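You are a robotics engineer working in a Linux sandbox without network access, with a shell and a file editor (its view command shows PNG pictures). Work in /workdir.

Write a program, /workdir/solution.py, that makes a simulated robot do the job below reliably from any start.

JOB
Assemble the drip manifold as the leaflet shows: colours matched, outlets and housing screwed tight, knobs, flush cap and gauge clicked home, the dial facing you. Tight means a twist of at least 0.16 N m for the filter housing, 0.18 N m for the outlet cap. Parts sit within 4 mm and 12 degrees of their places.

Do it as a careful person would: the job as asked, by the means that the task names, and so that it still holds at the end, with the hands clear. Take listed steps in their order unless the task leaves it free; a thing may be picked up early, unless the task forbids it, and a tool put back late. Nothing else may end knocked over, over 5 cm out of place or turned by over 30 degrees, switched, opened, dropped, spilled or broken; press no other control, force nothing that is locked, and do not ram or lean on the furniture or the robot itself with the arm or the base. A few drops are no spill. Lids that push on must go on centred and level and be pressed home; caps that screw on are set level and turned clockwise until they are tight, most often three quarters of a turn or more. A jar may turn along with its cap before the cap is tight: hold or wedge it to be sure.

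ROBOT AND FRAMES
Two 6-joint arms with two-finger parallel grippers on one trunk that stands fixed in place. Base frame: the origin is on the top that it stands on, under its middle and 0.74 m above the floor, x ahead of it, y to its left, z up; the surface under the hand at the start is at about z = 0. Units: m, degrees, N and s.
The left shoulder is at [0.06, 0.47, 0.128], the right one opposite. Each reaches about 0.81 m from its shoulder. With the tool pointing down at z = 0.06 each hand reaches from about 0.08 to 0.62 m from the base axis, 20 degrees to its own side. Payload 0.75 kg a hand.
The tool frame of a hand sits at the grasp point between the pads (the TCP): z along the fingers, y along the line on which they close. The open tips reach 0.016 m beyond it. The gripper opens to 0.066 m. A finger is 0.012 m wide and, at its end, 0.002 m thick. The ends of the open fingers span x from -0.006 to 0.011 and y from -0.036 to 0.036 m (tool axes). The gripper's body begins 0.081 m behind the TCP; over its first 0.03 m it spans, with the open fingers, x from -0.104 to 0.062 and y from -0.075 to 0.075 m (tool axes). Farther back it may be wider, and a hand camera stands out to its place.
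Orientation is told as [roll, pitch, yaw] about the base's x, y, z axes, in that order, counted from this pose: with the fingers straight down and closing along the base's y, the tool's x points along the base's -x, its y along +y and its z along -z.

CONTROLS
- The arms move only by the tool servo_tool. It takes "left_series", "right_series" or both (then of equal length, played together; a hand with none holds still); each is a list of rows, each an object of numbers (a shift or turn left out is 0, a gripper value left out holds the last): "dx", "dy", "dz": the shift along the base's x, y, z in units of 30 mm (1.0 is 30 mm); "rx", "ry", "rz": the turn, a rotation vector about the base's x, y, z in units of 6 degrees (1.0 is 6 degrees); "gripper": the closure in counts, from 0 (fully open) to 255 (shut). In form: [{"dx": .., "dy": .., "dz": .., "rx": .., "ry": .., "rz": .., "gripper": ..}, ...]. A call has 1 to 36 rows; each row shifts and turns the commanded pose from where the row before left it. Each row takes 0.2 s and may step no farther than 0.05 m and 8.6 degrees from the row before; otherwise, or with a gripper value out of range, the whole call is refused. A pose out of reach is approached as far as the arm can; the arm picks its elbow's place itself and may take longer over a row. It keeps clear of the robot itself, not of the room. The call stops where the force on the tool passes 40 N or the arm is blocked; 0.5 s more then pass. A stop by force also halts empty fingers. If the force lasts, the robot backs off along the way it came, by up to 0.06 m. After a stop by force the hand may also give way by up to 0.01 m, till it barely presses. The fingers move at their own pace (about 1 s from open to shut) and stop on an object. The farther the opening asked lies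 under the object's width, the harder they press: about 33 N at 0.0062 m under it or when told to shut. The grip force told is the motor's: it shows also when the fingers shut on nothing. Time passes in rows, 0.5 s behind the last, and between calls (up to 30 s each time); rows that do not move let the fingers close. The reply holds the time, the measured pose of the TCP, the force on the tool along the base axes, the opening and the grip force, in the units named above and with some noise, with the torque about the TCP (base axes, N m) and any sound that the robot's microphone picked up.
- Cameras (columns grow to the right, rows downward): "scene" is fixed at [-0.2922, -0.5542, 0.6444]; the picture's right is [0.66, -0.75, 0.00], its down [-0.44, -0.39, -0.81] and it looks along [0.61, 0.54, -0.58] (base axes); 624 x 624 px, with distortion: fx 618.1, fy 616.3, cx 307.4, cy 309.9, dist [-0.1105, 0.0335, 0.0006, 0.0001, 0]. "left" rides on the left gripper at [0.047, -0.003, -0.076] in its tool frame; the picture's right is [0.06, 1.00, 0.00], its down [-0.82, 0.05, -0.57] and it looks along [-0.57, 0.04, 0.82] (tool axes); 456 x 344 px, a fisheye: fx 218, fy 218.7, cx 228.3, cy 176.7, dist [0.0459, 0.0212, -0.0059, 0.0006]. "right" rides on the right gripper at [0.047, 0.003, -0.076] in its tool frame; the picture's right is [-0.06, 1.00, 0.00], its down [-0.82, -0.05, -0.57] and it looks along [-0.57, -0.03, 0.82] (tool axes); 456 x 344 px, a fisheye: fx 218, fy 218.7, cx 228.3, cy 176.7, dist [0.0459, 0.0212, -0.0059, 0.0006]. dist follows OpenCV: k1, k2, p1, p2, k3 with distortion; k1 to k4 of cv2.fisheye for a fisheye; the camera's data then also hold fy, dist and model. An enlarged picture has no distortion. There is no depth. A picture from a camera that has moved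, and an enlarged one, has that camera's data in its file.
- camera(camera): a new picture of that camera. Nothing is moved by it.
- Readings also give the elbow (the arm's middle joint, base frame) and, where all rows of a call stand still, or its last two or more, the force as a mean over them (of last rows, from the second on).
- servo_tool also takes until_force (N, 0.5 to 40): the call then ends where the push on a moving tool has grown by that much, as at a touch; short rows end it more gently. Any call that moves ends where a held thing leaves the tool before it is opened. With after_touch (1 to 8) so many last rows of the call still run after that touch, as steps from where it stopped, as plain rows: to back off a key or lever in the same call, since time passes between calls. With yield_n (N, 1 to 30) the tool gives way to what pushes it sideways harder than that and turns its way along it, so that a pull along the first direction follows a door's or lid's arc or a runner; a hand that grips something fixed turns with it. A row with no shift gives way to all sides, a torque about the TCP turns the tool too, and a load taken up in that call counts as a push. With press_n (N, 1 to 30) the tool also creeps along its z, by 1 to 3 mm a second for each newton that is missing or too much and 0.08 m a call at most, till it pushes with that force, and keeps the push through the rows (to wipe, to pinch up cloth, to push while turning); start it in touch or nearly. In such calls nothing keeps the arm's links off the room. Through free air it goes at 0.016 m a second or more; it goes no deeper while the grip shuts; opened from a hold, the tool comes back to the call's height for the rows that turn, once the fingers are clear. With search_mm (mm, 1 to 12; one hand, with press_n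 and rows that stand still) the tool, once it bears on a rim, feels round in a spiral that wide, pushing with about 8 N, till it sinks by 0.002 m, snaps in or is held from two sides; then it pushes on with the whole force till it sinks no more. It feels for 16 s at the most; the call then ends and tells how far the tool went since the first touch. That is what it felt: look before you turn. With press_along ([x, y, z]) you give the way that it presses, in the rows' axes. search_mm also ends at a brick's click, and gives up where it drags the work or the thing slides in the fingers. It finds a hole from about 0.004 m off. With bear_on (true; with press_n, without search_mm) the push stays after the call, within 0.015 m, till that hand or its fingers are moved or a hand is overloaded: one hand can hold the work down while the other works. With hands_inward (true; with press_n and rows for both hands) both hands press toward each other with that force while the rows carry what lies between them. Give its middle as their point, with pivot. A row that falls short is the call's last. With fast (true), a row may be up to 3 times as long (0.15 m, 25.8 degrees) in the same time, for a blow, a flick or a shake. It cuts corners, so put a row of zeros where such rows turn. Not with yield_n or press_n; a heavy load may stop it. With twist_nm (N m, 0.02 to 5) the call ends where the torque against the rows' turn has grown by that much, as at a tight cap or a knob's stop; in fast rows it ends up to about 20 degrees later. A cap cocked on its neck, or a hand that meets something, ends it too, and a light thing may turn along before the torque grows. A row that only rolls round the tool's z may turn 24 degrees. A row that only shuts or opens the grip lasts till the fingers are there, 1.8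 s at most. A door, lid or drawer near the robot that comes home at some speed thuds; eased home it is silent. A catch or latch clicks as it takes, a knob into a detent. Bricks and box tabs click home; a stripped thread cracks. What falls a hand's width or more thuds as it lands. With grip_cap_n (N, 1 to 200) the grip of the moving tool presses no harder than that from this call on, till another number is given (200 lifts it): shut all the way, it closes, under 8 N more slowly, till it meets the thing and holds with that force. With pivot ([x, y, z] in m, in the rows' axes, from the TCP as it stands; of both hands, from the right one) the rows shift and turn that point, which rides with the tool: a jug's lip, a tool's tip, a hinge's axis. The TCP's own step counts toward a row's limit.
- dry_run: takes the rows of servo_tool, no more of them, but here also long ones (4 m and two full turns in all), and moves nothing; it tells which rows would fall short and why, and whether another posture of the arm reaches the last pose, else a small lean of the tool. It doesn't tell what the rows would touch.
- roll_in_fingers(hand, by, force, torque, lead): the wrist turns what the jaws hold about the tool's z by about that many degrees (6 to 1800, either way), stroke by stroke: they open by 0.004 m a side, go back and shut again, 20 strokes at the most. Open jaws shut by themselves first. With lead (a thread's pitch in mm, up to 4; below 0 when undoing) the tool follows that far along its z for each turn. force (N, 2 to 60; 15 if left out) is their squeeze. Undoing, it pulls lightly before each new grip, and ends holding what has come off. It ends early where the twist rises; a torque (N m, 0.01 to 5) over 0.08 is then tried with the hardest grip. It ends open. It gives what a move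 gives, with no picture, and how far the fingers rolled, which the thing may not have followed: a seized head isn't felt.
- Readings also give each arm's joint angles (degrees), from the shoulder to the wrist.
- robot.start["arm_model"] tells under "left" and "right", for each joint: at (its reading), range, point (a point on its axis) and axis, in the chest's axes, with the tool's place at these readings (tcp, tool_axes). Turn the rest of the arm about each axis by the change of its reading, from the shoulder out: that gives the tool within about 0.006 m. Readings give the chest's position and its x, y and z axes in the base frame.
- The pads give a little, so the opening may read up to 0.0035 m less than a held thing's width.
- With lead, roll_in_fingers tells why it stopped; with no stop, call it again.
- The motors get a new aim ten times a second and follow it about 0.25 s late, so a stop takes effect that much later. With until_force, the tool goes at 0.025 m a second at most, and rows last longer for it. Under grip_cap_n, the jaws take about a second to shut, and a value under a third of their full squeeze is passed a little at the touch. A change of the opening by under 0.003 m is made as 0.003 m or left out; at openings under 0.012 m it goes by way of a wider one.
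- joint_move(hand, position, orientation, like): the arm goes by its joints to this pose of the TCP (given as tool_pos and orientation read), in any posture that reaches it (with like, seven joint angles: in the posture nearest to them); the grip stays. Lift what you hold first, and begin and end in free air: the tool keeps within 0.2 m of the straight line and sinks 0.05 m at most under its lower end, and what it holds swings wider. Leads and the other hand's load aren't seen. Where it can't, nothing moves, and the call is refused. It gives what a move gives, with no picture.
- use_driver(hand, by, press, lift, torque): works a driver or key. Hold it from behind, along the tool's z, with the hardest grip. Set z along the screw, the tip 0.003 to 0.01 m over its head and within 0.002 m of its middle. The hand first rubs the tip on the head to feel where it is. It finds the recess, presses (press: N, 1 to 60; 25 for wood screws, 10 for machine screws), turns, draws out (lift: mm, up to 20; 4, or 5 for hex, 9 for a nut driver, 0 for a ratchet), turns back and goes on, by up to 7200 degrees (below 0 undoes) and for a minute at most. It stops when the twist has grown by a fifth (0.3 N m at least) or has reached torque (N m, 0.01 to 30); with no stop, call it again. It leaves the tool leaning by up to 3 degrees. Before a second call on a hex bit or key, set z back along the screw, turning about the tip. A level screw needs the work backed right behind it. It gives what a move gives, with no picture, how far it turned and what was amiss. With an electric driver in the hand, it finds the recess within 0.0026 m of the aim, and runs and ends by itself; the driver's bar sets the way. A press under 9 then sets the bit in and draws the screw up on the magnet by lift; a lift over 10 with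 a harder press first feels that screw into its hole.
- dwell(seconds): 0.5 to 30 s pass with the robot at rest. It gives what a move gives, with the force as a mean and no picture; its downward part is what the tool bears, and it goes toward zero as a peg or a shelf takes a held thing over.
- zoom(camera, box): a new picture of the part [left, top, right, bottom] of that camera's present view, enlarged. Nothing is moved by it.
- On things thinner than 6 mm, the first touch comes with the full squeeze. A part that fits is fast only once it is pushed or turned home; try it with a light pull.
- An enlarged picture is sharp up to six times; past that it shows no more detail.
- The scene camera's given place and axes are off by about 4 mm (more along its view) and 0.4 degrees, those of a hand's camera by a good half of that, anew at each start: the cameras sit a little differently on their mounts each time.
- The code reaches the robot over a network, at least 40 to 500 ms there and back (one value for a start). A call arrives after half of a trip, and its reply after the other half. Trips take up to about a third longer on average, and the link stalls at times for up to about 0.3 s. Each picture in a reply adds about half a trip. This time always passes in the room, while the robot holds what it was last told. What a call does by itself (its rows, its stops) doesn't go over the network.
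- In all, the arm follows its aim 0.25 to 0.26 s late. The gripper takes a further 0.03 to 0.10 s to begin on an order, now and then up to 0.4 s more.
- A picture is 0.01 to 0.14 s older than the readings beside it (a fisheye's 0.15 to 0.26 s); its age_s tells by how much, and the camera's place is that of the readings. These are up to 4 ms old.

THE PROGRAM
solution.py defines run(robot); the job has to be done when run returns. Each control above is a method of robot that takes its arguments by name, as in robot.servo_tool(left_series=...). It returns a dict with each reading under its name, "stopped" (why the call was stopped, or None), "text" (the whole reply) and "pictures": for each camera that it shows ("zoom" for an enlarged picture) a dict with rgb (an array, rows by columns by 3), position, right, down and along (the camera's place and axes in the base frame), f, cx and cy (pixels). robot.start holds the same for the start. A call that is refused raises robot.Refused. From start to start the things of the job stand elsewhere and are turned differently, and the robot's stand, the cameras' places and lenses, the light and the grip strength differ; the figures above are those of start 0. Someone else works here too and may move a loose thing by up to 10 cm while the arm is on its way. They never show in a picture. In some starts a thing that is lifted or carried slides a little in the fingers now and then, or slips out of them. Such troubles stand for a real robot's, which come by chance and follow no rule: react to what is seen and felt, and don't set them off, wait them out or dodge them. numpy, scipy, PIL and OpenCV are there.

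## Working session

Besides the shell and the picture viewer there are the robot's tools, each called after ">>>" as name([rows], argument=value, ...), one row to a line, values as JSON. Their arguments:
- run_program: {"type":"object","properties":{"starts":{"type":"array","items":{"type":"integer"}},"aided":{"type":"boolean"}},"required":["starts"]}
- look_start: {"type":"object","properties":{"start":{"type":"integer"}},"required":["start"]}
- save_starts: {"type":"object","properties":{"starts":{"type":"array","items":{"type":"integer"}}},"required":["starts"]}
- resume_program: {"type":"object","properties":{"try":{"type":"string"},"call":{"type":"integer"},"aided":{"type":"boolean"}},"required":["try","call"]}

Start 0 reads:
clock: 0.0
left_tool_pos: [0.3635, 0.208, 0.228]
left_orientation: [0.4, 0.4, 0.0]
left_ft_force: [0.3, 0.4, 0.7]
left_wrist_torque: [0.04, 0.02, 0.03]
left_opening: 0.066
left_grip_force: 0.0
left_joint angles: [40.8, 8.6, 0.0, 79.2, 0.0, 92.9, 40.8]
left_elbow: [0.1379, 0.4021, 0.4161]
right_tool_pos: [0.3388, -0.1041, 0.2271]
right_orientation: [-0.5, 0.3, 0.1]
right_ft_force: [-1.3, -0.1, 0.0]
right_wrist_torque: [-0.05, -0.01, 0.01]
right_opening: 0.066
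right_grip_force: 0.1
right_joint angles: [52.7, 21.4, 0.0, 60.7, 0.0, 98.5, 52.6]
right_elbow: [0.1601, -0.3391, 0.3858]
chest position: [-0.0002, 0.0, 0.128]
chest axes: [[1.0, 0.0004, 0.0], [-0.0004, 1.0, 0.0], [0.0, 0.0, 1.0]]
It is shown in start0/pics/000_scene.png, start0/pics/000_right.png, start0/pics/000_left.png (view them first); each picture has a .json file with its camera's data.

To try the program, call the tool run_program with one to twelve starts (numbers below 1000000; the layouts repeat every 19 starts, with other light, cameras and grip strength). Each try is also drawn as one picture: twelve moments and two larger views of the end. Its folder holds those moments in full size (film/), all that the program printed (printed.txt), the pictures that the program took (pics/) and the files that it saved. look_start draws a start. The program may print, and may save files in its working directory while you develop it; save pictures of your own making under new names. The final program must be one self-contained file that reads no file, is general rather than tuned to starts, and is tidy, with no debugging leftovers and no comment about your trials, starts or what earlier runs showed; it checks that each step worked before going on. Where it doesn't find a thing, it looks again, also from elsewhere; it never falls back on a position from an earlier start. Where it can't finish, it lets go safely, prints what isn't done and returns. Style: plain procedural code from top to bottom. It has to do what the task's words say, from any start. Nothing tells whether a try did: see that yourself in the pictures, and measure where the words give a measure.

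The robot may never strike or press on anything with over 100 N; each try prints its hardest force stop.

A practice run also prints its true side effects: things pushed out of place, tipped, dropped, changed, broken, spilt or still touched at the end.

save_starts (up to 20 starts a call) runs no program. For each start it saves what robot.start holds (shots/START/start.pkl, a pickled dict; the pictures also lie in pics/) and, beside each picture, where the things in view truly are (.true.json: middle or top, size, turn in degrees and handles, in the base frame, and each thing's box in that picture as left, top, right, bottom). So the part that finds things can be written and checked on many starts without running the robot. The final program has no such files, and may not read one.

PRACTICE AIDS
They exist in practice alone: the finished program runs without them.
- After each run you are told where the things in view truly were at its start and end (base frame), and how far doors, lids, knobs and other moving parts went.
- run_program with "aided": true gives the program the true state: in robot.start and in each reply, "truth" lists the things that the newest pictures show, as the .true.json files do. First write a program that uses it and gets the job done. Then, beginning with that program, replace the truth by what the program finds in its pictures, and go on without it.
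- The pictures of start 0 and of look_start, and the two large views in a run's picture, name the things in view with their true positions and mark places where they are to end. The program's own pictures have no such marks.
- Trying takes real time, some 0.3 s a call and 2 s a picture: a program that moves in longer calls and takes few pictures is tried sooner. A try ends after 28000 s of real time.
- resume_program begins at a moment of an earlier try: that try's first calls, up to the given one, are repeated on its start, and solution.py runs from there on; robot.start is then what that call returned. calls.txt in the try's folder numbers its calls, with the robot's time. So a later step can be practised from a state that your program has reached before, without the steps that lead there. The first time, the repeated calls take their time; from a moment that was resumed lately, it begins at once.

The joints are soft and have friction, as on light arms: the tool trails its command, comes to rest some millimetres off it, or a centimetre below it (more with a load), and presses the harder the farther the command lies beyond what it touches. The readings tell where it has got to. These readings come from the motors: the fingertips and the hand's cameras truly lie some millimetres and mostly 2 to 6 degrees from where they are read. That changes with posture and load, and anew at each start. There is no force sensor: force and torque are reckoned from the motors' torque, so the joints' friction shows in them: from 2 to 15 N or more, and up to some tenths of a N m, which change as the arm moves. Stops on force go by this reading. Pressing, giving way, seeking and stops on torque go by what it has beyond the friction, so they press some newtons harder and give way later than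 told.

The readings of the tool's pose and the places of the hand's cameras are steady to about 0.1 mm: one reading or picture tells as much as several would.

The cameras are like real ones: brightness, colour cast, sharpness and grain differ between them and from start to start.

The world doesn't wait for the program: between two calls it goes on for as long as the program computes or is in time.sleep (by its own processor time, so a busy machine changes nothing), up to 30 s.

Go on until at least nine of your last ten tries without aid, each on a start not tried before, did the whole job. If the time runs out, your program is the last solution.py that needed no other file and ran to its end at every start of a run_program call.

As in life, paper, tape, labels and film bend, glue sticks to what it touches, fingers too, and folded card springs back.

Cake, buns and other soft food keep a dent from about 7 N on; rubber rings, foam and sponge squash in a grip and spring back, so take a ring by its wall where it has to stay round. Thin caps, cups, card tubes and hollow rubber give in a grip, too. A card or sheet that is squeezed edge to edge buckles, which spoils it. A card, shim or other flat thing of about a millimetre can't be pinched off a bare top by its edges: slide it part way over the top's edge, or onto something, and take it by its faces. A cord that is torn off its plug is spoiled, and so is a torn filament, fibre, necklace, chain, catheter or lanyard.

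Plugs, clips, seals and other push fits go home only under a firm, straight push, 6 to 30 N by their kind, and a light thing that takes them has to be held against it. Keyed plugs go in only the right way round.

```bash
cd /workdir; ls -laR . | head -50; cat start0/pics/*.json; nproc; free -g; python3 -c "import cv2, scipy, numpy; print(cv2.__version__, scipy.__version__, numpy.__version__)"; pip list 2>/dev/null
```

```text
.:
total 16
drwxr-xr-x  4 agent agent 4096 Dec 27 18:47 .
drwxr-xr-x 22 root  root  4096 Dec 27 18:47 ..
drwxr-xr-x  2 agent agent 4096 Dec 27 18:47 pics
drwxr-xr-x  3 agent agent 4096 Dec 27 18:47 start0

./pics:
total 8
drwxr-xr-x 2 agent agent 4096 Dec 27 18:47 .
drwxr-xr-x 4 agent agent 4096 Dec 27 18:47 ..

./start0:
total 12
drwxr-xr-x 3 agent agent 4096 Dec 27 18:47 .
drwxr-xr-x 4 agent agent 4096 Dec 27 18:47 ..
drwxr-xr-x 2 agent agent 4096 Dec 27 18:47 pics

./start0/pics:
total 1004
drwxr-xr-x 2 agent agent   4096 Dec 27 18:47 .
drwxr-xr-x 3 agent agent   4096 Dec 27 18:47 ..
-rw-r--r-- 1 agent agent    273 Jan  1  1970 000_left.json
-rw-r--r-- 1 agent agent 245177 Jan  1  1970 000_left.png
-rw-r--r-- 1 agent agent    277 Jan  1  1970 000_right.json
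-rw-r--r-- 1 agent agent 215164 Jan  1  1970 000_right.png
-rw-r--r-- 1 agent agent    276 Jan  1  1970 000_scene.json
-rw-r--r-- 1 agent agent 543977 Jan  1  1970 000_scene.png
{"position": [0.3178, 0.2041, 0.3025], "right": [-0.0608, 0.9981, 0.0082], "down": [0.8211, 0.0453, 0.5691], "along": [0.5676, 0.0413, -0.8222], "f": 218.0, "cx": 228.3, "cy": 176.7, "fy": 218.7, "dist": [0.0459, 0.0212, -0.0059, 0.0006], "model": "fisheye", "age_s": 0.23}{"position": [0.2929, -0.1001, 0.3018], "right": [0.0568, 0.9984, -0.0093], "down": [0.8203, -0.0414, 0.5705], "along": [0.5693, -0.0401, -0.8212], "f": 218.0, "cx": 228.3, "cy": 176.7, "fy": 218.7, "dist": [0.0459, 0.0212, -0.0059, 0.0006], "model": "fisheye", "age_s": 0.206}{"position": [-0.2922, -0.5542, 0.6444], "right": [0.6637, -0.748, 0.0], "down": [-0.4362, -0.3871, -0.8123], "along": [0.6076, 0.5392, -0.5832], "f": 618.1, "cx": 307.4, "cy": 309.9, "fy": 616.3, "dist": [-0.1105, 0.0335, 0.0006, 0.0001, 0], "model": "radial", "age_s": 0.04}2
               total        used        free      shared  buff/cache   available
Mem:               3           0           3           0           0           3
Swap:              0           0           0
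4.12.0 1.16.1 2.3.5
```

View /workdir/start0/pics/000_scene.png

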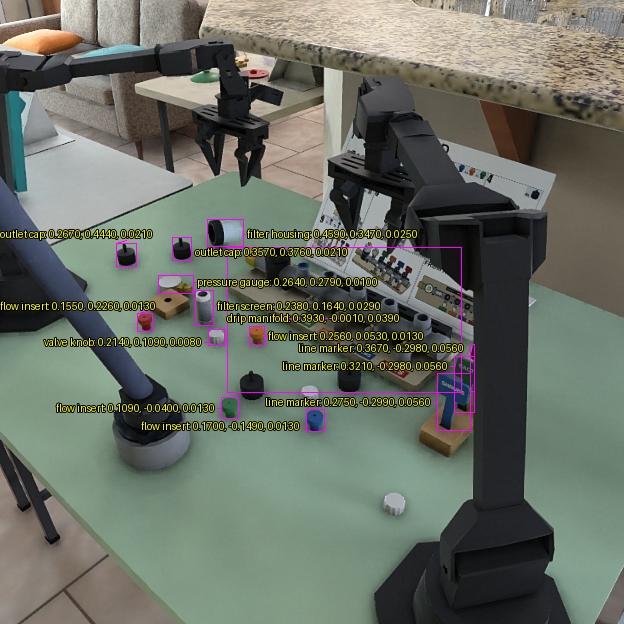

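View /workdir/start0/pics/000_right.png

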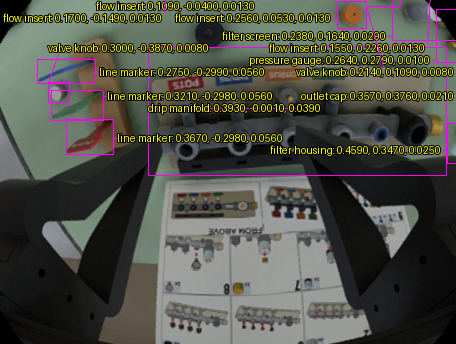

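View /workdir/start0/pics/000_left.png

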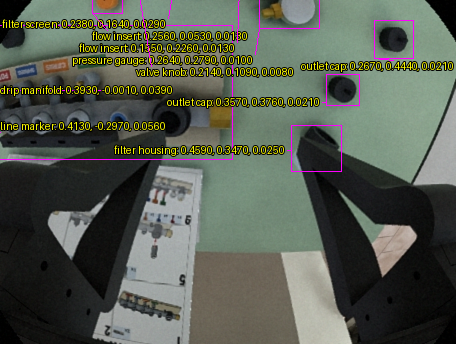

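>>> save_starts(starts=[0,1,2,3,4,5,6,7,8,9,10,11,12,13,14,15,16,17,18])

```text
shots/0: start.pkl, pics/000_scene.true.json, pics/000_right.true.json, pics/000_left.true.json
shots/1: start.pkl, pics/000_scene.true.json, pics/000_right.true.json, pics/000_left.true.json
shots/2: start.pkl, pics/000_scene.true.json, pics/000_right.true.json, pics/000_left.true.json
shots/3: start.pkl, pics/000_scene.true.json, pics/000_right.true.json, pics/000_left.true.json
shots/4: start.pkl, pics/000_scene.true.json, pics/000_right.true.json, pics/000_left.true.json
shots/5: start.pkl, pics/000_scene.true.json, pics/000_right.true.json, pics/000_left.true.json
shots/6: start.pkl, pics/000_scene.true.json, pics/000_right.true.json, pics/000_left.true.json
shots/7: start.pkl, pics/000_scene.true.json, pics/000_right.true.json, pics/000_left.true.json
shots/8: start.pkl, pics/000_scene.true.json, pics/000_right.true.json, pics/000_left.true.json
shots/9: start.pkl, pics/000_scene.true.json, pics/000_right.true.json, pics/000_left.true.json
shots/10: start.pkl, pics/000_scene.true.json, pics/000_right.true.json, pics/000_left.true.json
shots/11: start.pkl, pics/000_scene.true.json, pics/000_right.true.json, pics/000_left.true.json
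shots/12: start.pkl, pics/000_scene.true.json, pics/000_right.true.json, pics/000_left.true.json
shots/13: start.pkl, pics/000_scene.true.json, pics/000_right.true.json, pics/000_left.true.json
shots/14: start.pkl, pics/000_scene.true.json, pics/000_right.true.json, pics/000_left.true.json
shots/15: start.pkl, pics/000_scene.true.json, pics/000_right.true.json, pics/000_left.true.json
shots/16: start.pkl, pics/000_scene.true.json, pics/000_right.true.json, pics/000_left.true.json
shots/17: start.pkl, pics/000_scene.true.json, pics/000_right.true.json, pics/000_left.true.json
shots/18: start.pkl, pics/000_scene.true.json, pics/000_right.true.json, pics/000_left.true.json
```

```bash
cd /workdir; ls -R shots/0; cat shots/0/pics/000_scene.true.json; echo; python3 -c "
import pickle
d=pickle.load(open('shots/0/start.pkl','rb'))
for k,v in d.items():
    if k=='pictures':
        for c,p in v.items(): print(c,{a:(b if a!='rgb' else b.shape) for a,b in p.items()})
    else: print(k,':',v)
"
```

```text
shots/0:
pics
start.pkl

shots/0/pics:
000_left.json
000_left.png
000_left.true.json
000_right.json
000_right.png
000_right.true.json
000_scene.json
000_scene.png
000_scene.true.json
{"time_s": 0.0, "things": [{"name": "drip manifold", "centre": [0.393, -0.001, 0.039], "size": [0.436, 0.14, 0.078], "yaw": -90.0, "tilt": 0, "foot_top_z": [0.0, 0.078], "box": [227, 247, 461, 392]}, {"name": "filter screen", "centre": [0.238, 0.164, 0.029], "size": [0.026, 0.026, 0.058], "yaw": 63.0, "tilt": 0, "foot_top_z": [0.0, 0.058], "box": [195, 290, 213, 325]}, {"name": "flow insert", "centre": [0.109, -0.04, 0.013], "size": [0.025, 0.025, 0.025], "yaw": -79.0, "tilt": 0, "foot_top_z": [0.0, 0.025], "box": [221, 397, 238, 418]}, {"name": "line marker", "centre": [0.321, -0.298, 0.056], "size":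 [0.044, 0.004, 0.102], "yaw": -89.0, "tilt": 3, "foot_top_z": [0.005, 0.107], "box": [454, 356, 474, 412]}, {"name": "flow insert", "centre": [0.256, 0.053, 0.013], "size": [0.025, 0.025, 0.025], "yaw": 61.0, "tilt": 0, "foot_top_z": [0.0, 0.025], "box": [249, 326, 264, 345]}, {"name": "line marker", "centre": [0.413, -0.297, 0.056], "size": [0.044, 0.004, 0.102], "yaw": -89.0, "tilt": 3, "foot_top_z": [0.005, 0.107]}, {"name": "flow insert", "centre": [0.17, -0.149, 0.013], "size": [0.025, 0.025, 0.025], "yaw": 24.0, "tilt": 0, "foot_top_z": [0.0, 0.025], "box": [306, 409, 324, 431]}, {"name": "line marker", "centre": [0.275, -0.299, 0.056], "size": [0.044, 0.004, 0.102], "yaw": -89.0, "tilt": 3, "foot_top_z": [0.005, 0.107], "box": [437, 373, 470, 430]}, {"name": "flow insert", "centre": [0.155, 0.226, 0.013], "size": [0.025, 0.025, 0.025], "yaw": -161.0, "tilt": 0, "foot_top_z": [0.0, 0.025], "box": [137, 313, 152, 331]}, {"name": "line marker", "centre": [0.367, -0.298, 0.056], "size": [0.044, 0.004, 0.102], "yaw": -89.0, "tilt": 3, "foot_top_z": [0.005, 0.107], "box": [470, 344, 474, 391]}, {"name": "filter housing", "centre": [0.459, 0.347, 0.025], "size": [0.054, 0.054, 0.069], "yaw": -21.0, "tilt": 96, "foot_top_z": [-0.005, 0.056], "box": [207, 219, 243, 246]}, {"name": "pressure gauge", "centre": [0.264, 0.279, 0.01], "size": [0.044, 0.021, 0.067], "yaw": -160.0, "tilt": 91, "foot_top_z": [0.0, 0.021], "box": [158, 275, 193, 293]}, {"name": "outlet cap", "centre": [0.267, 0.444, 0.021], "size": [0.036, 0.036, 0.042], "yaw": -105.0, "tilt": 0, "foot_top_z": [0.0, 0.042], "box": [116, 243, 136, 266]}, {"name": "valve knob", "centre": [0.214, 0.109, 0.008], "size": [0.026, 0.026, 0.015], "yaw": -3.0, "tilt": 0, "foot_top_z": [0.0, 0.015], "box": [208, 329, 224, 345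]}, {"name": "outlet cap", "centre": [0.357, 0.376, 0.021], "size": [0.036, 0.036, 0.042], "yaw": -61.0, "tilt": 0, "foot_top_z": [0.0, 0.042], "box": [172, 237, 191, 260]}, {"name": "valve knob", "centre": [0.3, -0.387, 0.008], "size": [0.026, 0.026, 0.015], "yaw": 165.0, "tilt": 0, "foot_top_z": [0.0, 0.015]}]}
stopped : None
text : clock: 0.0
left_tool_pos: [0.3635, 0.208, 0.228]
left_orientation: [0.4, 0.4, 0.0]
left_ft_force: [0.3, 0.4, 0.7]
left_wrist_torque: [0.04, 0.02, 0.03]
left_opening: 0.066
left_grip_force: 0.0
left_joint angles: [40.8, 8.6, 0.0, 79.2, 0.0, 92.9, 40.8]
left_elbow: [0.1379, 0.4021, 0.4161]
right_tool_pos: [0.3388, -0.1041, 0.2271]
right_orientation: [-0.5, 0.3, 0.1]
right_ft_force: [-1.3, -0.1, 0.0]
right_wrist_torque: [-0.05, -0.01, 0.01]
right_opening: 0.066
right_grip_force: 0.1
right_joint angles: [52.7, 21.4, 0.0, 60.7, 0.0, 98.5, 52.6]
right_elbow: [0.1601, -0.3391, 0.3858]
chest position: [-0.0002, 0.0, 0.128]
chest axes: [[1.0, 0.0004, 0.0], [-0.0004, 1.0, 0.0], [0.0, 0.0, 1.0]]
clock : 0.0
left_tool_pos : [0.3635, 0.208, 0.228]
left_orientation : [0.4, 0.4, 0.0]
left_ft_force : [0.3, 0.4, 0.7]
left_wrist_torque : [0.04, 0.02, 0.03]
left_opening : 0.066
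left_grip_force : 0.0
left_joint angles : [40.8, 8.6, 0.0, 79.2, 0.0, 92.9, 40.8]
left_elbow : [0.1379, 0.4021, 0.4161]
right_tool_pos : [0.3388, -0.1041, 0.2271]
right_orientation : [-0.5, 0.3, 0.1]
right_ft_force : [-1.3, -0.1, 0.0]
right_wrist_torque : [-0.05, -0.01, 0.01]
right_opening : 0.066
right_grip_force : 0.1
right_joint angles : [52.7, 21.4, 0.0, 60.7, 0.0, 98.5, 52.6]
right_elbow : [0.1601, -0.3391, 0.3858]
chest position : [-0.0002, 0.0, 0.128]
chest axes : [[1.0, 0.0004, 0.0], [-0.0004, 1.0, 0.0], [0.0, 0.0, 1.0]]
scene {'position': array([-0.2922, -0.5542,  0.6444]), 'right': array([ 0.6637, -0.748 ,  0.    ]), 'down': array([-0.4362, -0.3871, -0.8123]), 'along': array([ 0.6076,  0.5392, -0.5832]), 'f': 618.1, 'cx': 307.4, 'cy': 309.9, 'fy': 616.3, 'dist': array([-1.105e-01,  3.350e-02,  6.000e-04,  1.000e-04,  0.000e+00]), 'model': 'radial', 'age_s': 0.04, 'rgb': (624, 624, 3)}
right {'position': array([ 0.2929, -0.1001,  0.3018]), 'right': array([ 0.0568,  0.9984, -0.0093]), 'down': array([ 0.8203, -0.0414,  0.5705]), 'along': array([ 0.5693, -0.0401, -0.8212]), 'f': 218.0, 'cx': 228.3, 'cy': 176.7, 'fy': 218.7, 'dist': array([ 0.0459,  0.0212, -0.0059,  0.0006]), 'model': 'fisheye', 'age_s': 0.206, 'rgb': (344, 456, 3)}
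left {'position': array([0.3178, 0.2041, 0.3025]), 'right': array([-0.0608,  0.9981,  0.0082]), 'down': array([0.8211, 0.0453, 0.5691]), 'along': array([ 0.5676,  0.0413, -0.8222]), 'f': 218.0, 'cx': 228.3, 'cy': 176.7, 'fy': 218.7, 'dist': array([ 0.0459,  0.0212, -0.0059,  0.0006]), 'model': 'fisheye', 'age_s': 0.23, 'rgb': (344, 456, 3)}
arm_model : {'left': {'at': [40.82, 8.56, 0.0, 79.17, -0.04, 92.9, 40.75], 'range': [[-175.0, 175.0], [-104.0, 70.0], [0.0, 0.0], [2.0, 178.0], [-175.0, 175.0], [-105.0, 126.0], [-175.0, 175.0]], 'point': [[0.06, 0.47, -0.048], [0.06, 0.47, 0.0], [0.06, 0.47, 0.0], [0.1384, 0.4023, 0.2878], [0.2896, 0.2717, 0.2957], [0.3652, 0.2064, 0.2997], [0.3644, 0.2072, 0.195]], 'axis': [[0.0, 0.0, -1.0], [0.6536, 0.7568, 0.0], [0.0, 0.0, 0.0], [0.6536, 0.7568, 0.0], [-0.7562, 0.6531, -0.0396], [0.6536, 0.7568, 0.0007], [0.0079, -0.0078, 0.9999]], 'slides': [False, False, False, False, False, False, False], 'tcp': [0.3637, 0.2079, 0.1], 'tool_axes': [[-1.0, 0.0003, 0.0071], [0.0003, 1.0, 0.0078], [-0.0071, 0.0078, -0.9999]]}, 'right': {'at': [52.7, 21.38, 0.0, 60.72, -0.01, 98.52, 52.58], 'range': [[-175.0, 175.0], [-104.0, 70.0], [0.0, 0.0], [2.0, 178.0], [-175.0, 175.0], [-105.0, 126.0], [-175.0, 175.0]], 'point': [[0.06, -0.47, -0.048], [0.06, -0.47, 0.0], [0.06, -0.47, 0.0], [0.1599, -0.3389, 0.2577], [0.28, -0.1813, 0.2852], [0.34, -0.1025, 0.2989], [0.3393, -0.1034, 0.1942]], 'axis': [[0.0, 0.0, 1.0], [-0.7954, 0.6061, 0.0], [0.0, 0.0, 0.0], [-0.7954, 0.6061, 0.0], [0.6003, 0.7879, 0.1374], [-0.7954, 0.6061, -0.0002], [-0.0064, -0.0087, -0.9999]], 'slides': [False, False, False, False, False, False, False], 'tcp': [0.3388, -0.1043, 0.0992], 'tool_axes': [[-1.0, -0.0012, 0.0056], [-0.0013, 1.0, -0.0087], [-0.0056, -0.0087, -0.9999]]}}
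```

View /workdir/shots/0/pics/000_scene.png

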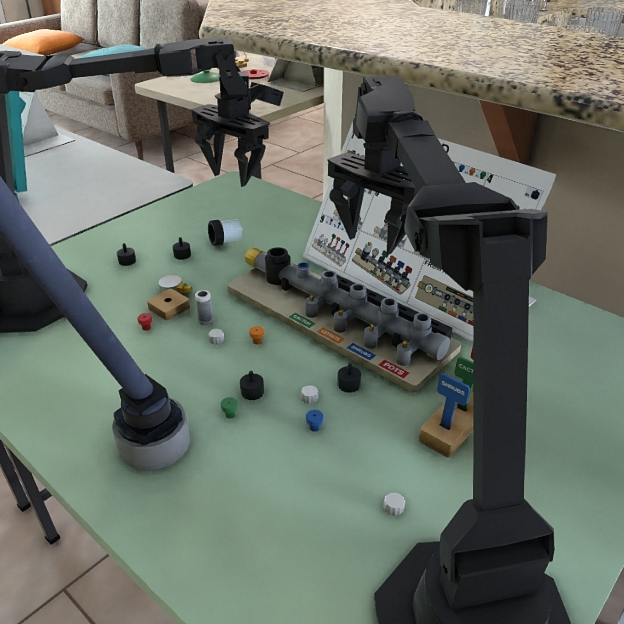

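```bash
cd /workdir; mkdir -p tmp; python3 -c "
from PIL import Image
for k,rng in enumerate([range(1,5),range(5,9),range(9,13),range(13,17)]):
    im=Image.new('RGB',(1248,1248))
    for i,s in enumerate(rng):
        im.paste(Image.open(f'shots/{s}/pics/000_scene.png'),((i%2)*624,(i//2)*624))
    im.save(f'tmp/m{k}.png')
"
python3 - <<'E'
import json,collections
for s in range(19):
    seen={}
    for c in ['scene','left','right']:
        for t in json.load(open(f'shots/{s}/pics/000_{c}.true.json'))['things']:
            seen[(t['name'],tuple(t['centre']))]=t
    print(s, dict(collections.Counter(k[0] for k in seen)))
    for k,t in sorted(seen.items()):
        if k[0] in('drip manifold',): print('   ',t['name'],t['centre'],t['size'],t['yaw'],t['tilt'])
E
```

```text
0 {'drip manifold': 1, 'filter screen': 1, 'flow insert': 4, 'line marker': 4, 'filter housing': 1, 'pressure gauge': 1, 'outlet cap': 2, 'valve knob': 2}
    drip manifold [0.393, -0.001, 0.039] [0.436, 0.14, 0.078] -90.0 0
1 {'drip manifold': 1, 'filter screen': 1, 'flow insert': 4, 'line marker': 4, 'filter housing': 1, 'flush cap': 1, 'pressure gauge': 1, 'outlet cap': 2, 'valve knob': 1}
    drip manifold [0.409, -0.049, 0.039] [0.436, 0.14, 0.078] -93.0 0
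2 {'drip manifold': 1, 'filter screen': 1, 'flow insert': 4, 'line marker': 4, 'filter housing': 1, 'flush cap': 1, 'pressure gauge': 1, 'outlet cap': 2, 'valve knob': 1}
    drip manifold [0.434, -0.014, 0.039] [0.436, 0.14, 0.078] -90.0 0
3 {'drip manifold': 1, 'filter screen': 1, 'flow insert': 4, 'line marker': 4, 'filter housing': 1, 'flush cap': 1, 'pressure gauge': 1, 'outlet cap': 2, 'valve knob': 1}
    drip manifold [0.416, 0.012, 0.039] [0.436, 0.14, 0.078] -91.0 0
4 {'drip manifold': 1, 'filter screen': 1, 'flow insert': 4, 'line marker': 4, 'filter housing': 1, 'flush cap': 1, 'pressure gauge': 1, 'outlet cap': 2, 'valve knob': 1}
    drip manifold [0.434, -0.014, 0.039] [0.436, 0.14, 0.078] -90.0 0
5 {'drip manifold': 1, 'filter screen': 1, 'flow insert': 4, 'line marker': 4, 'filter housing': 1, 'flush cap': 1, 'pressure gauge': 1, 'outlet cap': 2, 'valve knob': 1}
    drip manifold [0.42, 0.056, 0.039] [0.436, 0.14, 0.078] -90.0 0
6 {'drip manifold': 1, 'filter screen': 1, 'flow insert': 4, 'line marker': 4, 'filter housing': 1, 'flush cap': 1, 'pressure gauge': 1, 'outlet cap': 2, 'valve knob': 1}
    drip manifold [0.384, 0.036, 0.039] [0.436, 0.14, 0.078] -90.0 0
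7 {'drip manifold': 1, 'filter screen': 1, 'flow insert': 4, 'line marker': 4, 'filter housing': 1, 'flush cap': 1, 'pressure gauge': 1, 'outlet cap': 2, 'valve knob': 1}
    drip manifold [0.434, -0.014, 0.039] [0.436, 0.14, 0.078] -90.0 0
8 {'drip manifold': 1, 'filter screen': 1, 'flow insert': 4, 'line marker': 4, 'filter housing': 1, 'flush cap': 1, 'pressure gauge': 1, 'outlet cap': 2, 'valve knob': 1}
    drip manifold [0.367, 0.038, 0.039] [0.436, 0.14, 0.078] -90.0 0
9 {'drip manifold': 1, 'filter screen': 1, 'flow insert': 4, 'line marker': 4, 'filter housing': 1, 'flush cap': 1, 'pressure gauge': 1, 'outlet cap': 2, 'valve knob': 1}
    drip manifold [0.434, -0.014, 0.039] [0.436, 0.14, 0.078] -90.0 0
10 {'drip manifold': 1, 'filter screen': 1, 'flow insert': 4, 'line marker': 4, 'filter housing': 1, 'flush cap': 1, 'pressure gauge': 1, 'outlet cap': 2, 'valve knob': 1}
    drip manifold [0.434, -0.014, 0.039] [0.436, 0.14, 0.078] -90.0 0
11 {'drip manifold': 1, 'filter screen': 1, 'flow insert': 4, 'line marker': 4, 'filter housing': 1, 'flush cap': 1, 'pressure gauge': 1, 'outlet cap': 2, 'valve knob': 1}
    drip manifold [0.365, -0.009, 0.039] [0.436, 0.14, 0.078] -90.0 0
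12 {'drip manifold': 1, 'filter screen': 1, 'flow insert': 4, 'line marker': 4, 'filter housing': 1, 'flush cap': 1, 'pressure gauge': 1, 'outlet cap': 2, 'valve knob': 1}
    drip manifold [0.433, -0.082, 0.039] [0.436, 0.14, 0.078] -88.0 0
13 {'drip manifold': 1, 'filter screen': 1, 'flow insert': 4, 'line marker': 4, 'filter housing': 1, 'flush cap': 1, 'pressure gauge': 1, 'outlet cap': 2, 'valve knob': 1}
    drip manifold [0.434, -0.014, 0.039] [0.436, 0.14, 0.078] -90.0 0
14 {'drip manifold': 1, 'filter screen': 1, 'flow insert': 4, 'line marker': 4, 'filter housing': 1, 'flush cap': 1, 'pressure gauge': 1, 'outlet cap': 2, 'valve knob': 1}
    drip manifold [0.439, -0.015, 0.039] [0.436, 0.14, 0.078] -91.0 0
15 {'drip manifold': 1, 'filter screen': 1, 'flow insert': 4, 'line marker': 4, 'filter housing': 1, 'flush cap': 1, 'pressure gauge': 1, 'outlet cap': 2, 'valve knob': 1}
    drip manifold [0.434, 0.036, 0.039] [0.436, 0.14, 0.078] -90.0 0
16 {'drip manifold': 1, 'filter screen': 1, 'flow insert': 4, 'line marker': 4, 'filter housing': 1, 'flush cap': 1, 'pressure gauge': 1, 'outlet cap': 2, 'valve knob': 1}
    drip manifold [0.434, -0.014, 0.039] [0.436, 0.14, 0.078] -90.0 0
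17 {'drip manifold': 1, 'filter screen': 1, 'flow insert': 4, 'line marker': 4, 'filter housing': 1, 'flush cap': 1, 'pressure gauge': 1, 'outlet cap': 2, 'valve knob': 1}
    drip manifold [0.434, -0.002, 0.039] [0.436, 0.14, 0.078] -90.0 0
18 {'drip manifold': 1, 'filter screen': 1, 'flow insert': 4, 'line marker': 4, 'filter housing': 1, 'flush cap': 1, 'pressure gauge': 1, 'outlet cap': 2, 'valve knob': 1}
    drip manifold [0.431, 0.048, 0.039] [0.436, 0.14, 0.078] -88.0 0
```

View /workdir/tmp/m0.png

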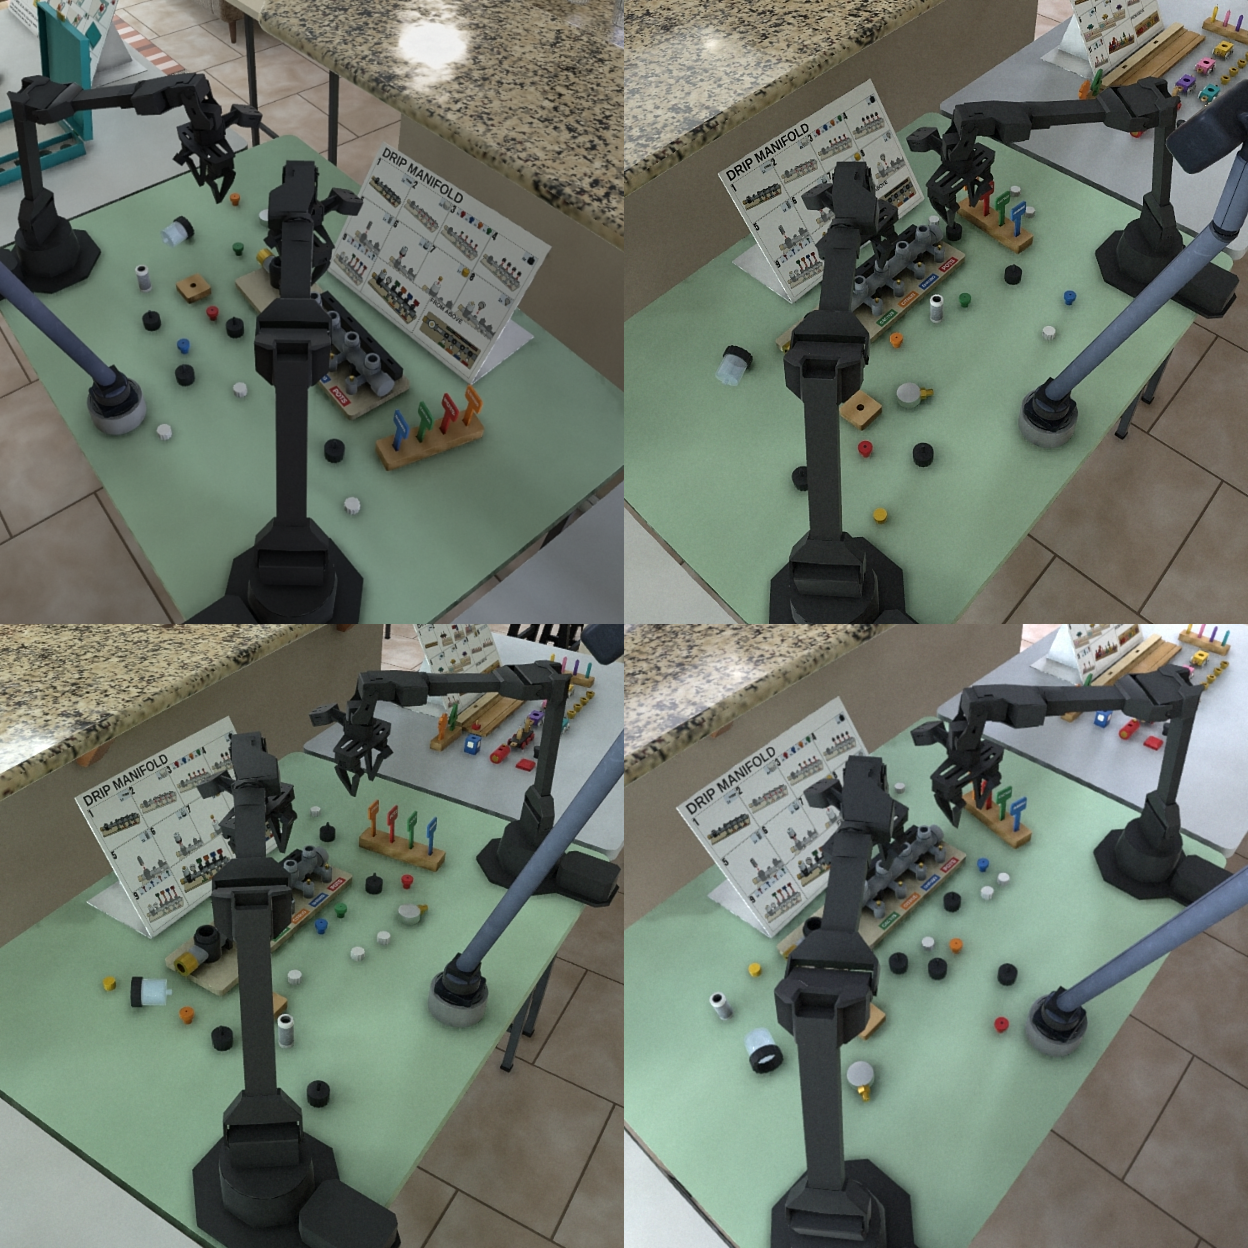

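View /workdir/tmp/m1.png

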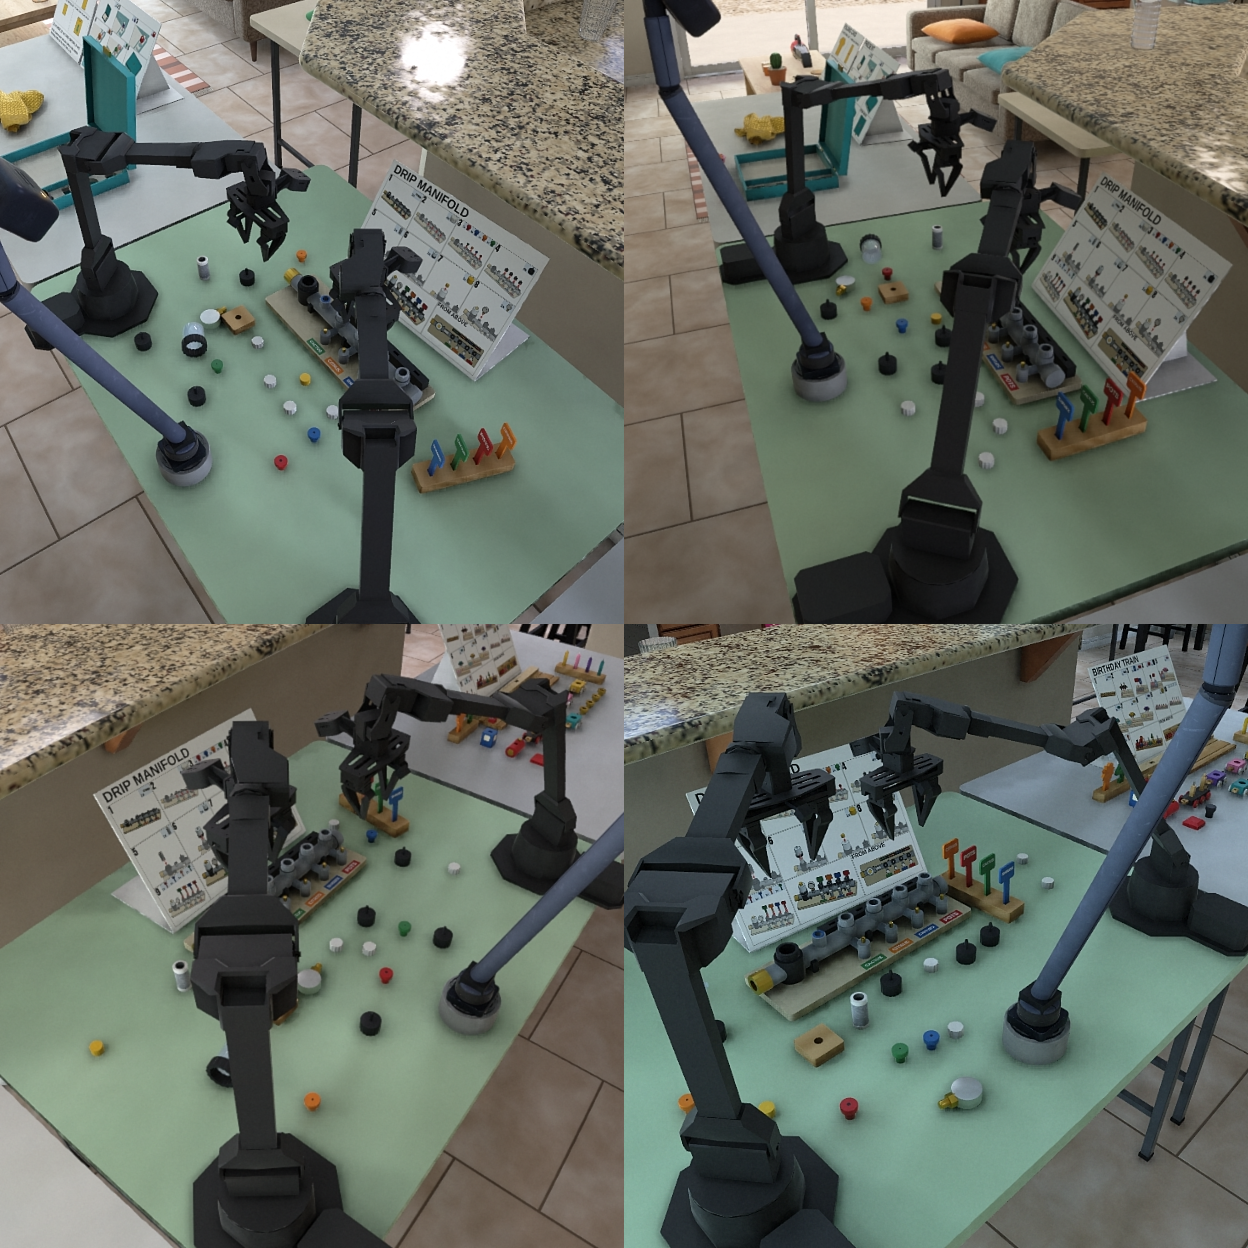

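```bash
cd /workdir; python3 - <<'E'
import json,collections,pickle
for s in range(19):
    seen={}
    for c in ['scene','left','right']:
        for t in json.load(open(f'shots/{s}/pics/000_{c}.true.json'))['things']:
            seen[(t['name'],tuple(t['centre']))]=t
    d=pickle.load(open(f'shots/{s}/start.pkl','rb'))
    print(s,'cam',d['pictures']['scene']['position'],d['pictures']['scene']['f'],d['left_tool_pos'],d['right_tool_pos'])
    for k,t in sorted(seen.items()):
        if k[0] in('filter housing','pressure gauge','flush cap','filter screen'): print('   ',t['name'],t['centre'],t['size'],t['yaw'],t['tilt'],[ (a,b) for a,b in t.items() if a not in ('name','centre','size','yaw','tilt','box','foot_top_z')])
    print('    markers',[(t['centre'][:2],t['yaw']) for k,t in sorted(seen.items()) if k[0]=='line marker'])
E
```

```text
0 cam [-0.2922 -0.5542  0.6444] 618.1 [0.3635, 0.208, 0.228] [0.3388, -0.1041, 0.2271]
    filter housing [0.459, 0.347, 0.025] [0.054, 0.054, 0.069] -21.0 96 []
    filter screen [0.238, 0.164, 0.029] [0.026, 0.026, 0.058] 63.0 0 []
    pressure gauge [0.264, 0.279, 0.01] [0.044, 0.021, 0.067] -160.0 91 []
    markers [([0.275, -0.299], -89.0), ([0.321, -0.298], -89.0), ([0.367, -0.298], -89.0), ([0.413, -0.297], -89.0)]
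1 cam [-0.1822 -0.8455  1.092 ] 739.9 [0.3195, 0.1547, 0.28] [0.3452, -0.0786, 0.226]
    filter housing [0.318, 0.359, 0.025] [0.054, 0.054, 0.069] -170.0 96 []
    filter screen [0.19, 0.264, 0.029] [0.026, 0.026, 0.058] 37.0 0 []
    flush cap [0.564, 0.234, 0.008] [0.022, 0.022, 0.015] 78.0 0 []
    pressure gauge [0.537, 0.303, 0.01] [0.044, 0.021, 0.067] -56.0 91 []
    markers [([0.351, -0.365], -104.0), ([0.395, -0.376], -104.0), ([0.44, -0.388], -104.0), ([0.485, -0.399], -104.0)]
2 cam [-0.2908  0.6598  1.1178] 729.9 [0.3462, 0.0752, 0.2263] [0.3205, -0.1506, 0.2277]
    filter housing [0.509, 0.29, 0.025] [0.054, 0.054, 0.069] 113.0 96 []
    filter screen [0.308, -0.065, 0.029] [0.026, 0.026, 0.058] -157.0 0 []
    flush cap [0.105, 0.323, 0.008] [0.022, 0.022, 0.015] -23.0 0 []
    pressure gauge [0.217, 0.107, 0.01] [0.044, 0.021, 0.067] 139.0 91 []
    markers [([0.315, -0.345], -96.0), ([0.361, -0.35], -96.0), ([0.407, -0.355], -96.0), ([0.452, -0.36], -96.0)]
3 cam [-0.2994  0.8869  0.9561] 747.0 [0.3465, 0.0728, 0.2265] [0.3473, -0.2324, 0.2281]
    filter housing [0.443, 0.295, 0.025] [0.054, 0.054, 0.069] -140.0 96 []
    filter screen [0.196, 0.237, 0.029] [0.026, 0.026, 0.058] 50.0 0 []
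    flush cap [0.535, 0.312, 0.008] [0.022, 0.022, 0.015] 105.0 0 []
    pressure gauge [0.182, -0.175, 0.01] [0.044, 0.021, 0.067] 156.0 91 []
    markers [([0.243, -0.357], -86.0), ([0.289, -0.354], -86.0), ([0.335, -0.351], -86.0), ([0.381, -0.347], -86.0)]
4 cam [-0.1192  0.4781  0.8954] 566.3 [0.3472, 0.0709, 0.2257] [0.3204, -0.1506, 0.228]
    filter housing [0.359, 0.35, 0.025] [0.054, 0.054, 0.069] -20.0 96 []
    filter screen [0.472, 0.343, 0.029] [0.026, 0.026, 0.058] 84.0 0 []
    flush cap [0.499, 0.249, 0.008] [0.022, 0.022, 0.015] -115.0 0 []
    pressure gauge [0.192, 0.283, 0.01] [0.044, 0.021, 0.067] 55.0 91 []
    markers [([0.324, -0.356], -103.0), ([0.369, -0.366], -103.0), ([0.414, -0.376], -103.0), ([0.458, -0.386], -103.0)]
5 cam [-0.1942 -0.6576  1.1382] 673.5 [0.2998, 0.1891, 0.2601] [0.348, -0.0659, 0.2264]
    filter housing [0.158, 0.245, 0.025] [0.054, 0.054, 0.069] 65.0 96 []
    filter screen [0.28, 0.416, 0.029] [0.026, 0.026, 0.058] -112.0 0 []
    flush cap [0.296, 0.026, 0.008] [0.022, 0.022, 0.015] 126.0 0 []
    pressure gauge [0.231, 0.284, 0.01] [0.044, 0.021, 0.067] -79.0 91 []
    markers [([0.354, -0.293], -111.0), ([0.397, -0.309], -111.0), ([0.44, -0.326], -111.0), ([0.483, -0.342], -111.0)]
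6 cam [-0.1375 -0.9958  0.8277] 688.2 [0.3047, 0.1811, 0.2904] [0.3506, -0.0526, 0.2263]
    filter housing [0.219, 0.419, 0.025] [0.054, 0.054, 0.069] -102.0 96 []
    filter screen [0.39, 0.42, 0.029] [0.026, 0.026, 0.058] -110.0 0 []
    flush cap [0.274, 0.117, 0.008] [0.022, 0.022, 0.015] -87.0 0 []
    pressure gauge [0.122, 0.306, 0.01] [0.044, 0.021, 0.067] 143.0 91 []
    markers [([0.339, -0.298], -89.0), ([0.385, -0.297], -89.0), ([0.431, -0.296], -89.0), ([0.477, -0.295], -89.0)]
7 cam [-0.1719  0.6814  0.8588] 618.4 [0.3049, 0.1817, 0.2974] [0.2762, -0.0881, 0.2766]
    filter housing [0.248, 0.334, 0.025] [0.054, 0.054, 0.069] -75.0 96 []
    filter screen [0.433, 0.259, 0.029] [0.026, 0.026, 0.058] 43.0 0 []
    flush cap [0.449, 0.447, 0.008] [0.022, 0.022, 0.015] 74.0 0 []
    pressure gauge [0.259, 0.108, 0.01] [0.044, 0.021, 0.067] -169.0 91 []
    markers [([0.389, -0.378], -101.0), ([0.434, -0.386], -101.0), ([0.479, -0.395], -101.0), ([0.524, -0.404], -101.0)]
8 cam [-0.4206  0.6342  0.7521] 688.1 [0.2789, 0.2192, 0.3023] [0.349, -0.0613, 0.2271]
    filter housing [0.456, 0.335, 0.025] [0.054, 0.054, 0.069] -97.0 96 []
    filter screen [0.217, 0.165, 0.029] [0.026, 0.026, 0.058] -34.0 0 []
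    flush cap [0.17, 0.373, 0.008] [0.022, 0.022, 0.015] -43.0 0 []
    pressure gauge [0.001, 0.166, 0.01] [0.044, 0.021, 0.067] -13.0 91 []
    markers [([0.262, -0.234], -86.0), ([0.308, -0.231], -86.0), ([0.354, -0.228], -86.0), ([0.4, -0.225], -86.0)]
9 cam [-0.359   0.7882  1.0475] 747.0 [0.3174, 0.1572, 0.2275] [0.3338, -0.1184, 0.2272]
    filter housing [0.381, 0.282, 0.025] [0.054, 0.054, 0.069] -108.0 96 []
    filter screen [0.264, 0.038, 0.029] [0.026, 0.026, 0.058] -149.0 0 []
    flush cap [0.219, 0.118, 0.008] [0.022, 0.022, 0.015] 83.0 0 []
    pressure gauge [0.497, 0.284, 0.01] [0.044, 0.021, 0.067] 106.0 91 []
    markers [([0.318, -0.328], -94.0), ([0.364, -0.331], -94.0), ([0.409, -0.334], -94.0), ([0.455, -0.337], -94.0)]
10 cam [-0.472   0.7921  1.009 ] 747.0 [0.3528, 0.0383, 0.2263] [0.3979, -0.3291, 0.2289]
    filter housing [0.368, 0.37, 0.025] [0.054, 0.054, 0.069] -126.0 96 []
    filter screen [0.199, -0.008, 0.029] [0.026, 0.026, 0.058] -178.0 0 []
    flush cap [0.312, 0.275, 0.008] [0.022, 0.022, 0.015] 179.0 0 []
    pressure gauge [0.114, 0.073, 0.01] [0.044, 0.021, 0.067] 25.0 91 []
    markers [([0.27, -0.366], -69.0), ([0.313, -0.349], -69.0), ([0.356, -0.333], -69.0), ([0.399, -0.316], -69.0)]
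11 cam [-0.2806  0.5258  0.708 ] 585.7 [0.3108, 0.1706, 0.2915] [0.3334, -0.1208, 0.2275]
    filter housing [0.381, 0.352, 0.025] [0.054, 0.054, 0.069] -79.0 96 []
    filter screen [0.307, 0.332, 0.029] [0.026, 0.026, 0.058] -48.0 0 []
    flush cap [0.159, -0.069, 0.008] [0.022, 0.022, 0.015] 120.0 0 []
    pressure gauge [0.229, 0.255, 0.01] [0.044, 0.021, 0.067] -131.0 91 []
    markers [([0.274, -0.371], -93.0), ([0.32, -0.373], -93.0), ([0.366, -0.376], -93.0), ([0.412, -0.379], -93.0)]
12 cam [-0.1923  0.7066  1.2024] 747.0 [0.3531, 0.0375, 0.2302] [0.3449, -0.2367, 0.2524]
    filter housing [0.241, 0.047, 0.025] [0.054, 0.054, 0.069] 84.0 96 []
    filter screen [0.496, 0.231, 0.029] [0.026, 0.026, 0.058] -94.0 0 []
    flush cap [0.321, 0.096, 0.008] [0.022, 0.022, 0.015] -62.0 0 []
    pressure gauge [0.278, 0.342, 0.01] [0.044, 0.021, 0.067] 67.0 91 []
    markers [([0.262, -0.36], -99.0), ([0.308, -0.367], -99.0), ([0.353, -0.374], -99.0), ([0.399, -0.381], -99.0)]
13 cam [-0.2285 -0.8545  1.1348] 622.2 [0.3964, 0.4706, 0.2801] [0.3727, -0.4067, 0.2841]
    filter housing [0.241, 0.365, 0.025] [0.054, 0.054, 0.069] -37.0 96 []
    filter screen [0.177, 0.208, 0.029] [0.026, 0.026, 0.058] -157.0 0 []
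    flush cap [0.471, 0.388, 0.008] [0.022, 0.022, 0.015] 178.0 0 []
    pressure gauge [0.099, 0.131, 0.01] [0.044, 0.021, 0.067] -81.0 91 []
    markers [([0.424, -0.382], -86.0), ([0.47, -0.379], -86.0), ([0.516, -0.376], -86.0), ([0.562, -0.373], -86.0)]
14 cam [-0.3563  0.8375  0.988 ] 747.0 [0.3473, 0.2337, 0.2286] [0.3494, -0.0607, 0.2268]
    filter housing [0.106, 0.082, 0.025] [0.054, 0.054, 0.069] -58.0 96 []
    filter screen [0.535, 0.332, 0.029] [0.026, 0.026, 0.058] 91.0 0 []
    flush cap [0.066, 0.193, 0.008] [0.022, 0.022, 0.015] -62.0 0 []
    pressure gauge [0.308, 0.242, 0.01] [0.044, 0.021, 0.067] 51.0 91 []
    markers [([0.332, -0.359], -86.0), ([0.378, -0.356], -86.0), ([0.424, -0.353], -86.0), ([0.469, -0.35], -86.0)]
15 cam [-0.3742 -0.7738  1.4877] 747.0 [0.3656, 0.385, 0.253] [0.2902, -0.0079, 0.2256]
    filter housing [0.506, 0.318, 0.025] [0.054, 0.054, 0.069] 41.0 96 []
    filter screen [0.28, 0.126, 0.029] [0.026, 0.026, 0.058] -175.0 0 []
    flush cap [0.188, 0.274, 0.008] [0.022, 0.022, 0.015] 12.0 0 []
    pressure gauge [0.413, 0.428, 0.01] [0.044, 0.021, 0.067] -68.0 91 []
    markers [([0.356, -0.335], -87.0), ([0.401, -0.333], -87.0), ([0.447, -0.33], -87.0), ([0.493, -0.328], -87.0)]
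16 cam [-0.2937  0.8171  1.019 ] 707.5 [0.2728, 0.1007, 0.281] [0.3355, -0.1138, 0.2269]
    filter housing [0.189, 0.373, 0.025] [0.054, 0.054, 0.069] 57.0 96 []
    filter screen [0.2, 0.152, 0.029] [0.026, 0.026, 0.058] -56.0 0 []
    flush cap [0.388, 0.3, 0.008] [0.022, 0.022, 0.015] 109.0 0 []
    pressure gauge [0.317, 0.408, 0.01] [0.044, 0.021, 0.067] 10.0 91 []
    markers [([0.276, -0.39], -78.0), ([0.321, -0.38], -78.0), ([0.366, -0.37], -78.0), ([0.411, -0.36], -78.0)]
17 cam [-0.4194 -0.7634  0.9744] 743.5 [0.3415, 0.2421, 0.2682] [0.3466, -0.0716, 0.226]
    filter housing [0.585, 0.28, 0.025] [0.054, 0.054, 0.069] 94.0 96 []
    filter screen [0.283, 0.048, 0.029] [0.026, 0.026, 0.058] 173.0 0 []
    flush cap [0.133, 0.153, 0.008] [0.022, 0.022, 0.015] 37.0 0 []
    pressure gauge [0.332, 0.353, 0.01] [0.044, 0.021, 0.067] 39.0 91 []
    markers [([0.33, -0.409], -58.0), ([0.369, -0.385], -58.0), ([0.408, -0.361], -58.0), ([0.447, -0.337], -58.0)]
18 cam [-0.1675  0.8627  1.1605] 747.0 [0.3376, 0.1094, 0.2265] [0.3176, -0.1567, 0.2702]
    filter housing [0.39, 0.462, 0.025] [0.054, 0.054, 0.069] -75.0 96 []
    filter screen [0.164, 0.278, 0.029] [0.026, 0.026, 0.058] 91.0 0 []
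    flush cap [0.304, 0.319, 0.008] [0.022, 0.022, 0.015] -22.0 0 []
    pressure gauge [0.144, -0.004, 0.01] [0.044, 0.021, 0.067] -105.0 91 []
    markers [([0.335, -0.309], -93.0), ([0.381, -0.311], -93.0), ([0.427, -0.314], -93.0), ([0.473, -0.317], -93.0)]
```

>>> look_start(start=1)

```text
clock: 0.0
left_tool_pos: [0.3195, 0.1547, 0.28]
left_orientation: [0.6, 0.3, 0.0]
left_ft_force: [-0.8, 0.3, -0.5]
left_wrist_torque: [0.01, 0.0, -0.02]
left_opening: 0.0659
left_grip_force: 0.1
left_joint angles: [50.6, 11.6, 0.0, 64.9, -0.1, 104.1, 50.6]
left_elbow: [0.1351, 0.378, 0.41]
right_tool_pos: [0.3452, -0.0786, 0.226]
right_orientation: [-0.7, 0.4, 0.1]
right_ft_force: [0.5, 0.6, 1.3]
right_wrist_torque: [0.0, 0.05, 0.05]
right_opening: 0.0659
right_grip_force: 0.0
right_joint angles: [53.9, 27.9, 0.0, 50.4, 0.0, 102.5, 53.8]
right_elbow: [0.1739, -0.314, 0.365]
chest position: [0.0, 0.0001, 0.128]
chest axes: [[1.0, 0.0004, 0.0], [-0.0004, 1.0, 0.0], [0.0, 0.0, 1.0]]
pictures: runs/002_start1/pics/000_scene.png, runs/002_start1/pics/000_right.png, runs/002_start1/pics/000_left.png
```

```bash
cd /workdir; cat > solution.py <<'E'
import numpy as np, pickle
def run(robot):
    print([k for k in robot.start.keys()])
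    print([k for k in dir(robot) if not k.startswith('_')])
    print(robot.start.get('truth'))
    import inspect
    for n in ['servo_tool','zoom','camera','joint_move','dry_run','roll_in_fingers','dwell']:
        try: print(n, inspect.signature(getattr(robot,n)))
        except Exception as e: print(n,e)
    r=robot.camera(camera='scene')
    print(r['text'])
    print({k:v for k,v in r.items() if k not in('pictures','text','scene')})
E

```

```text
(no output)
```

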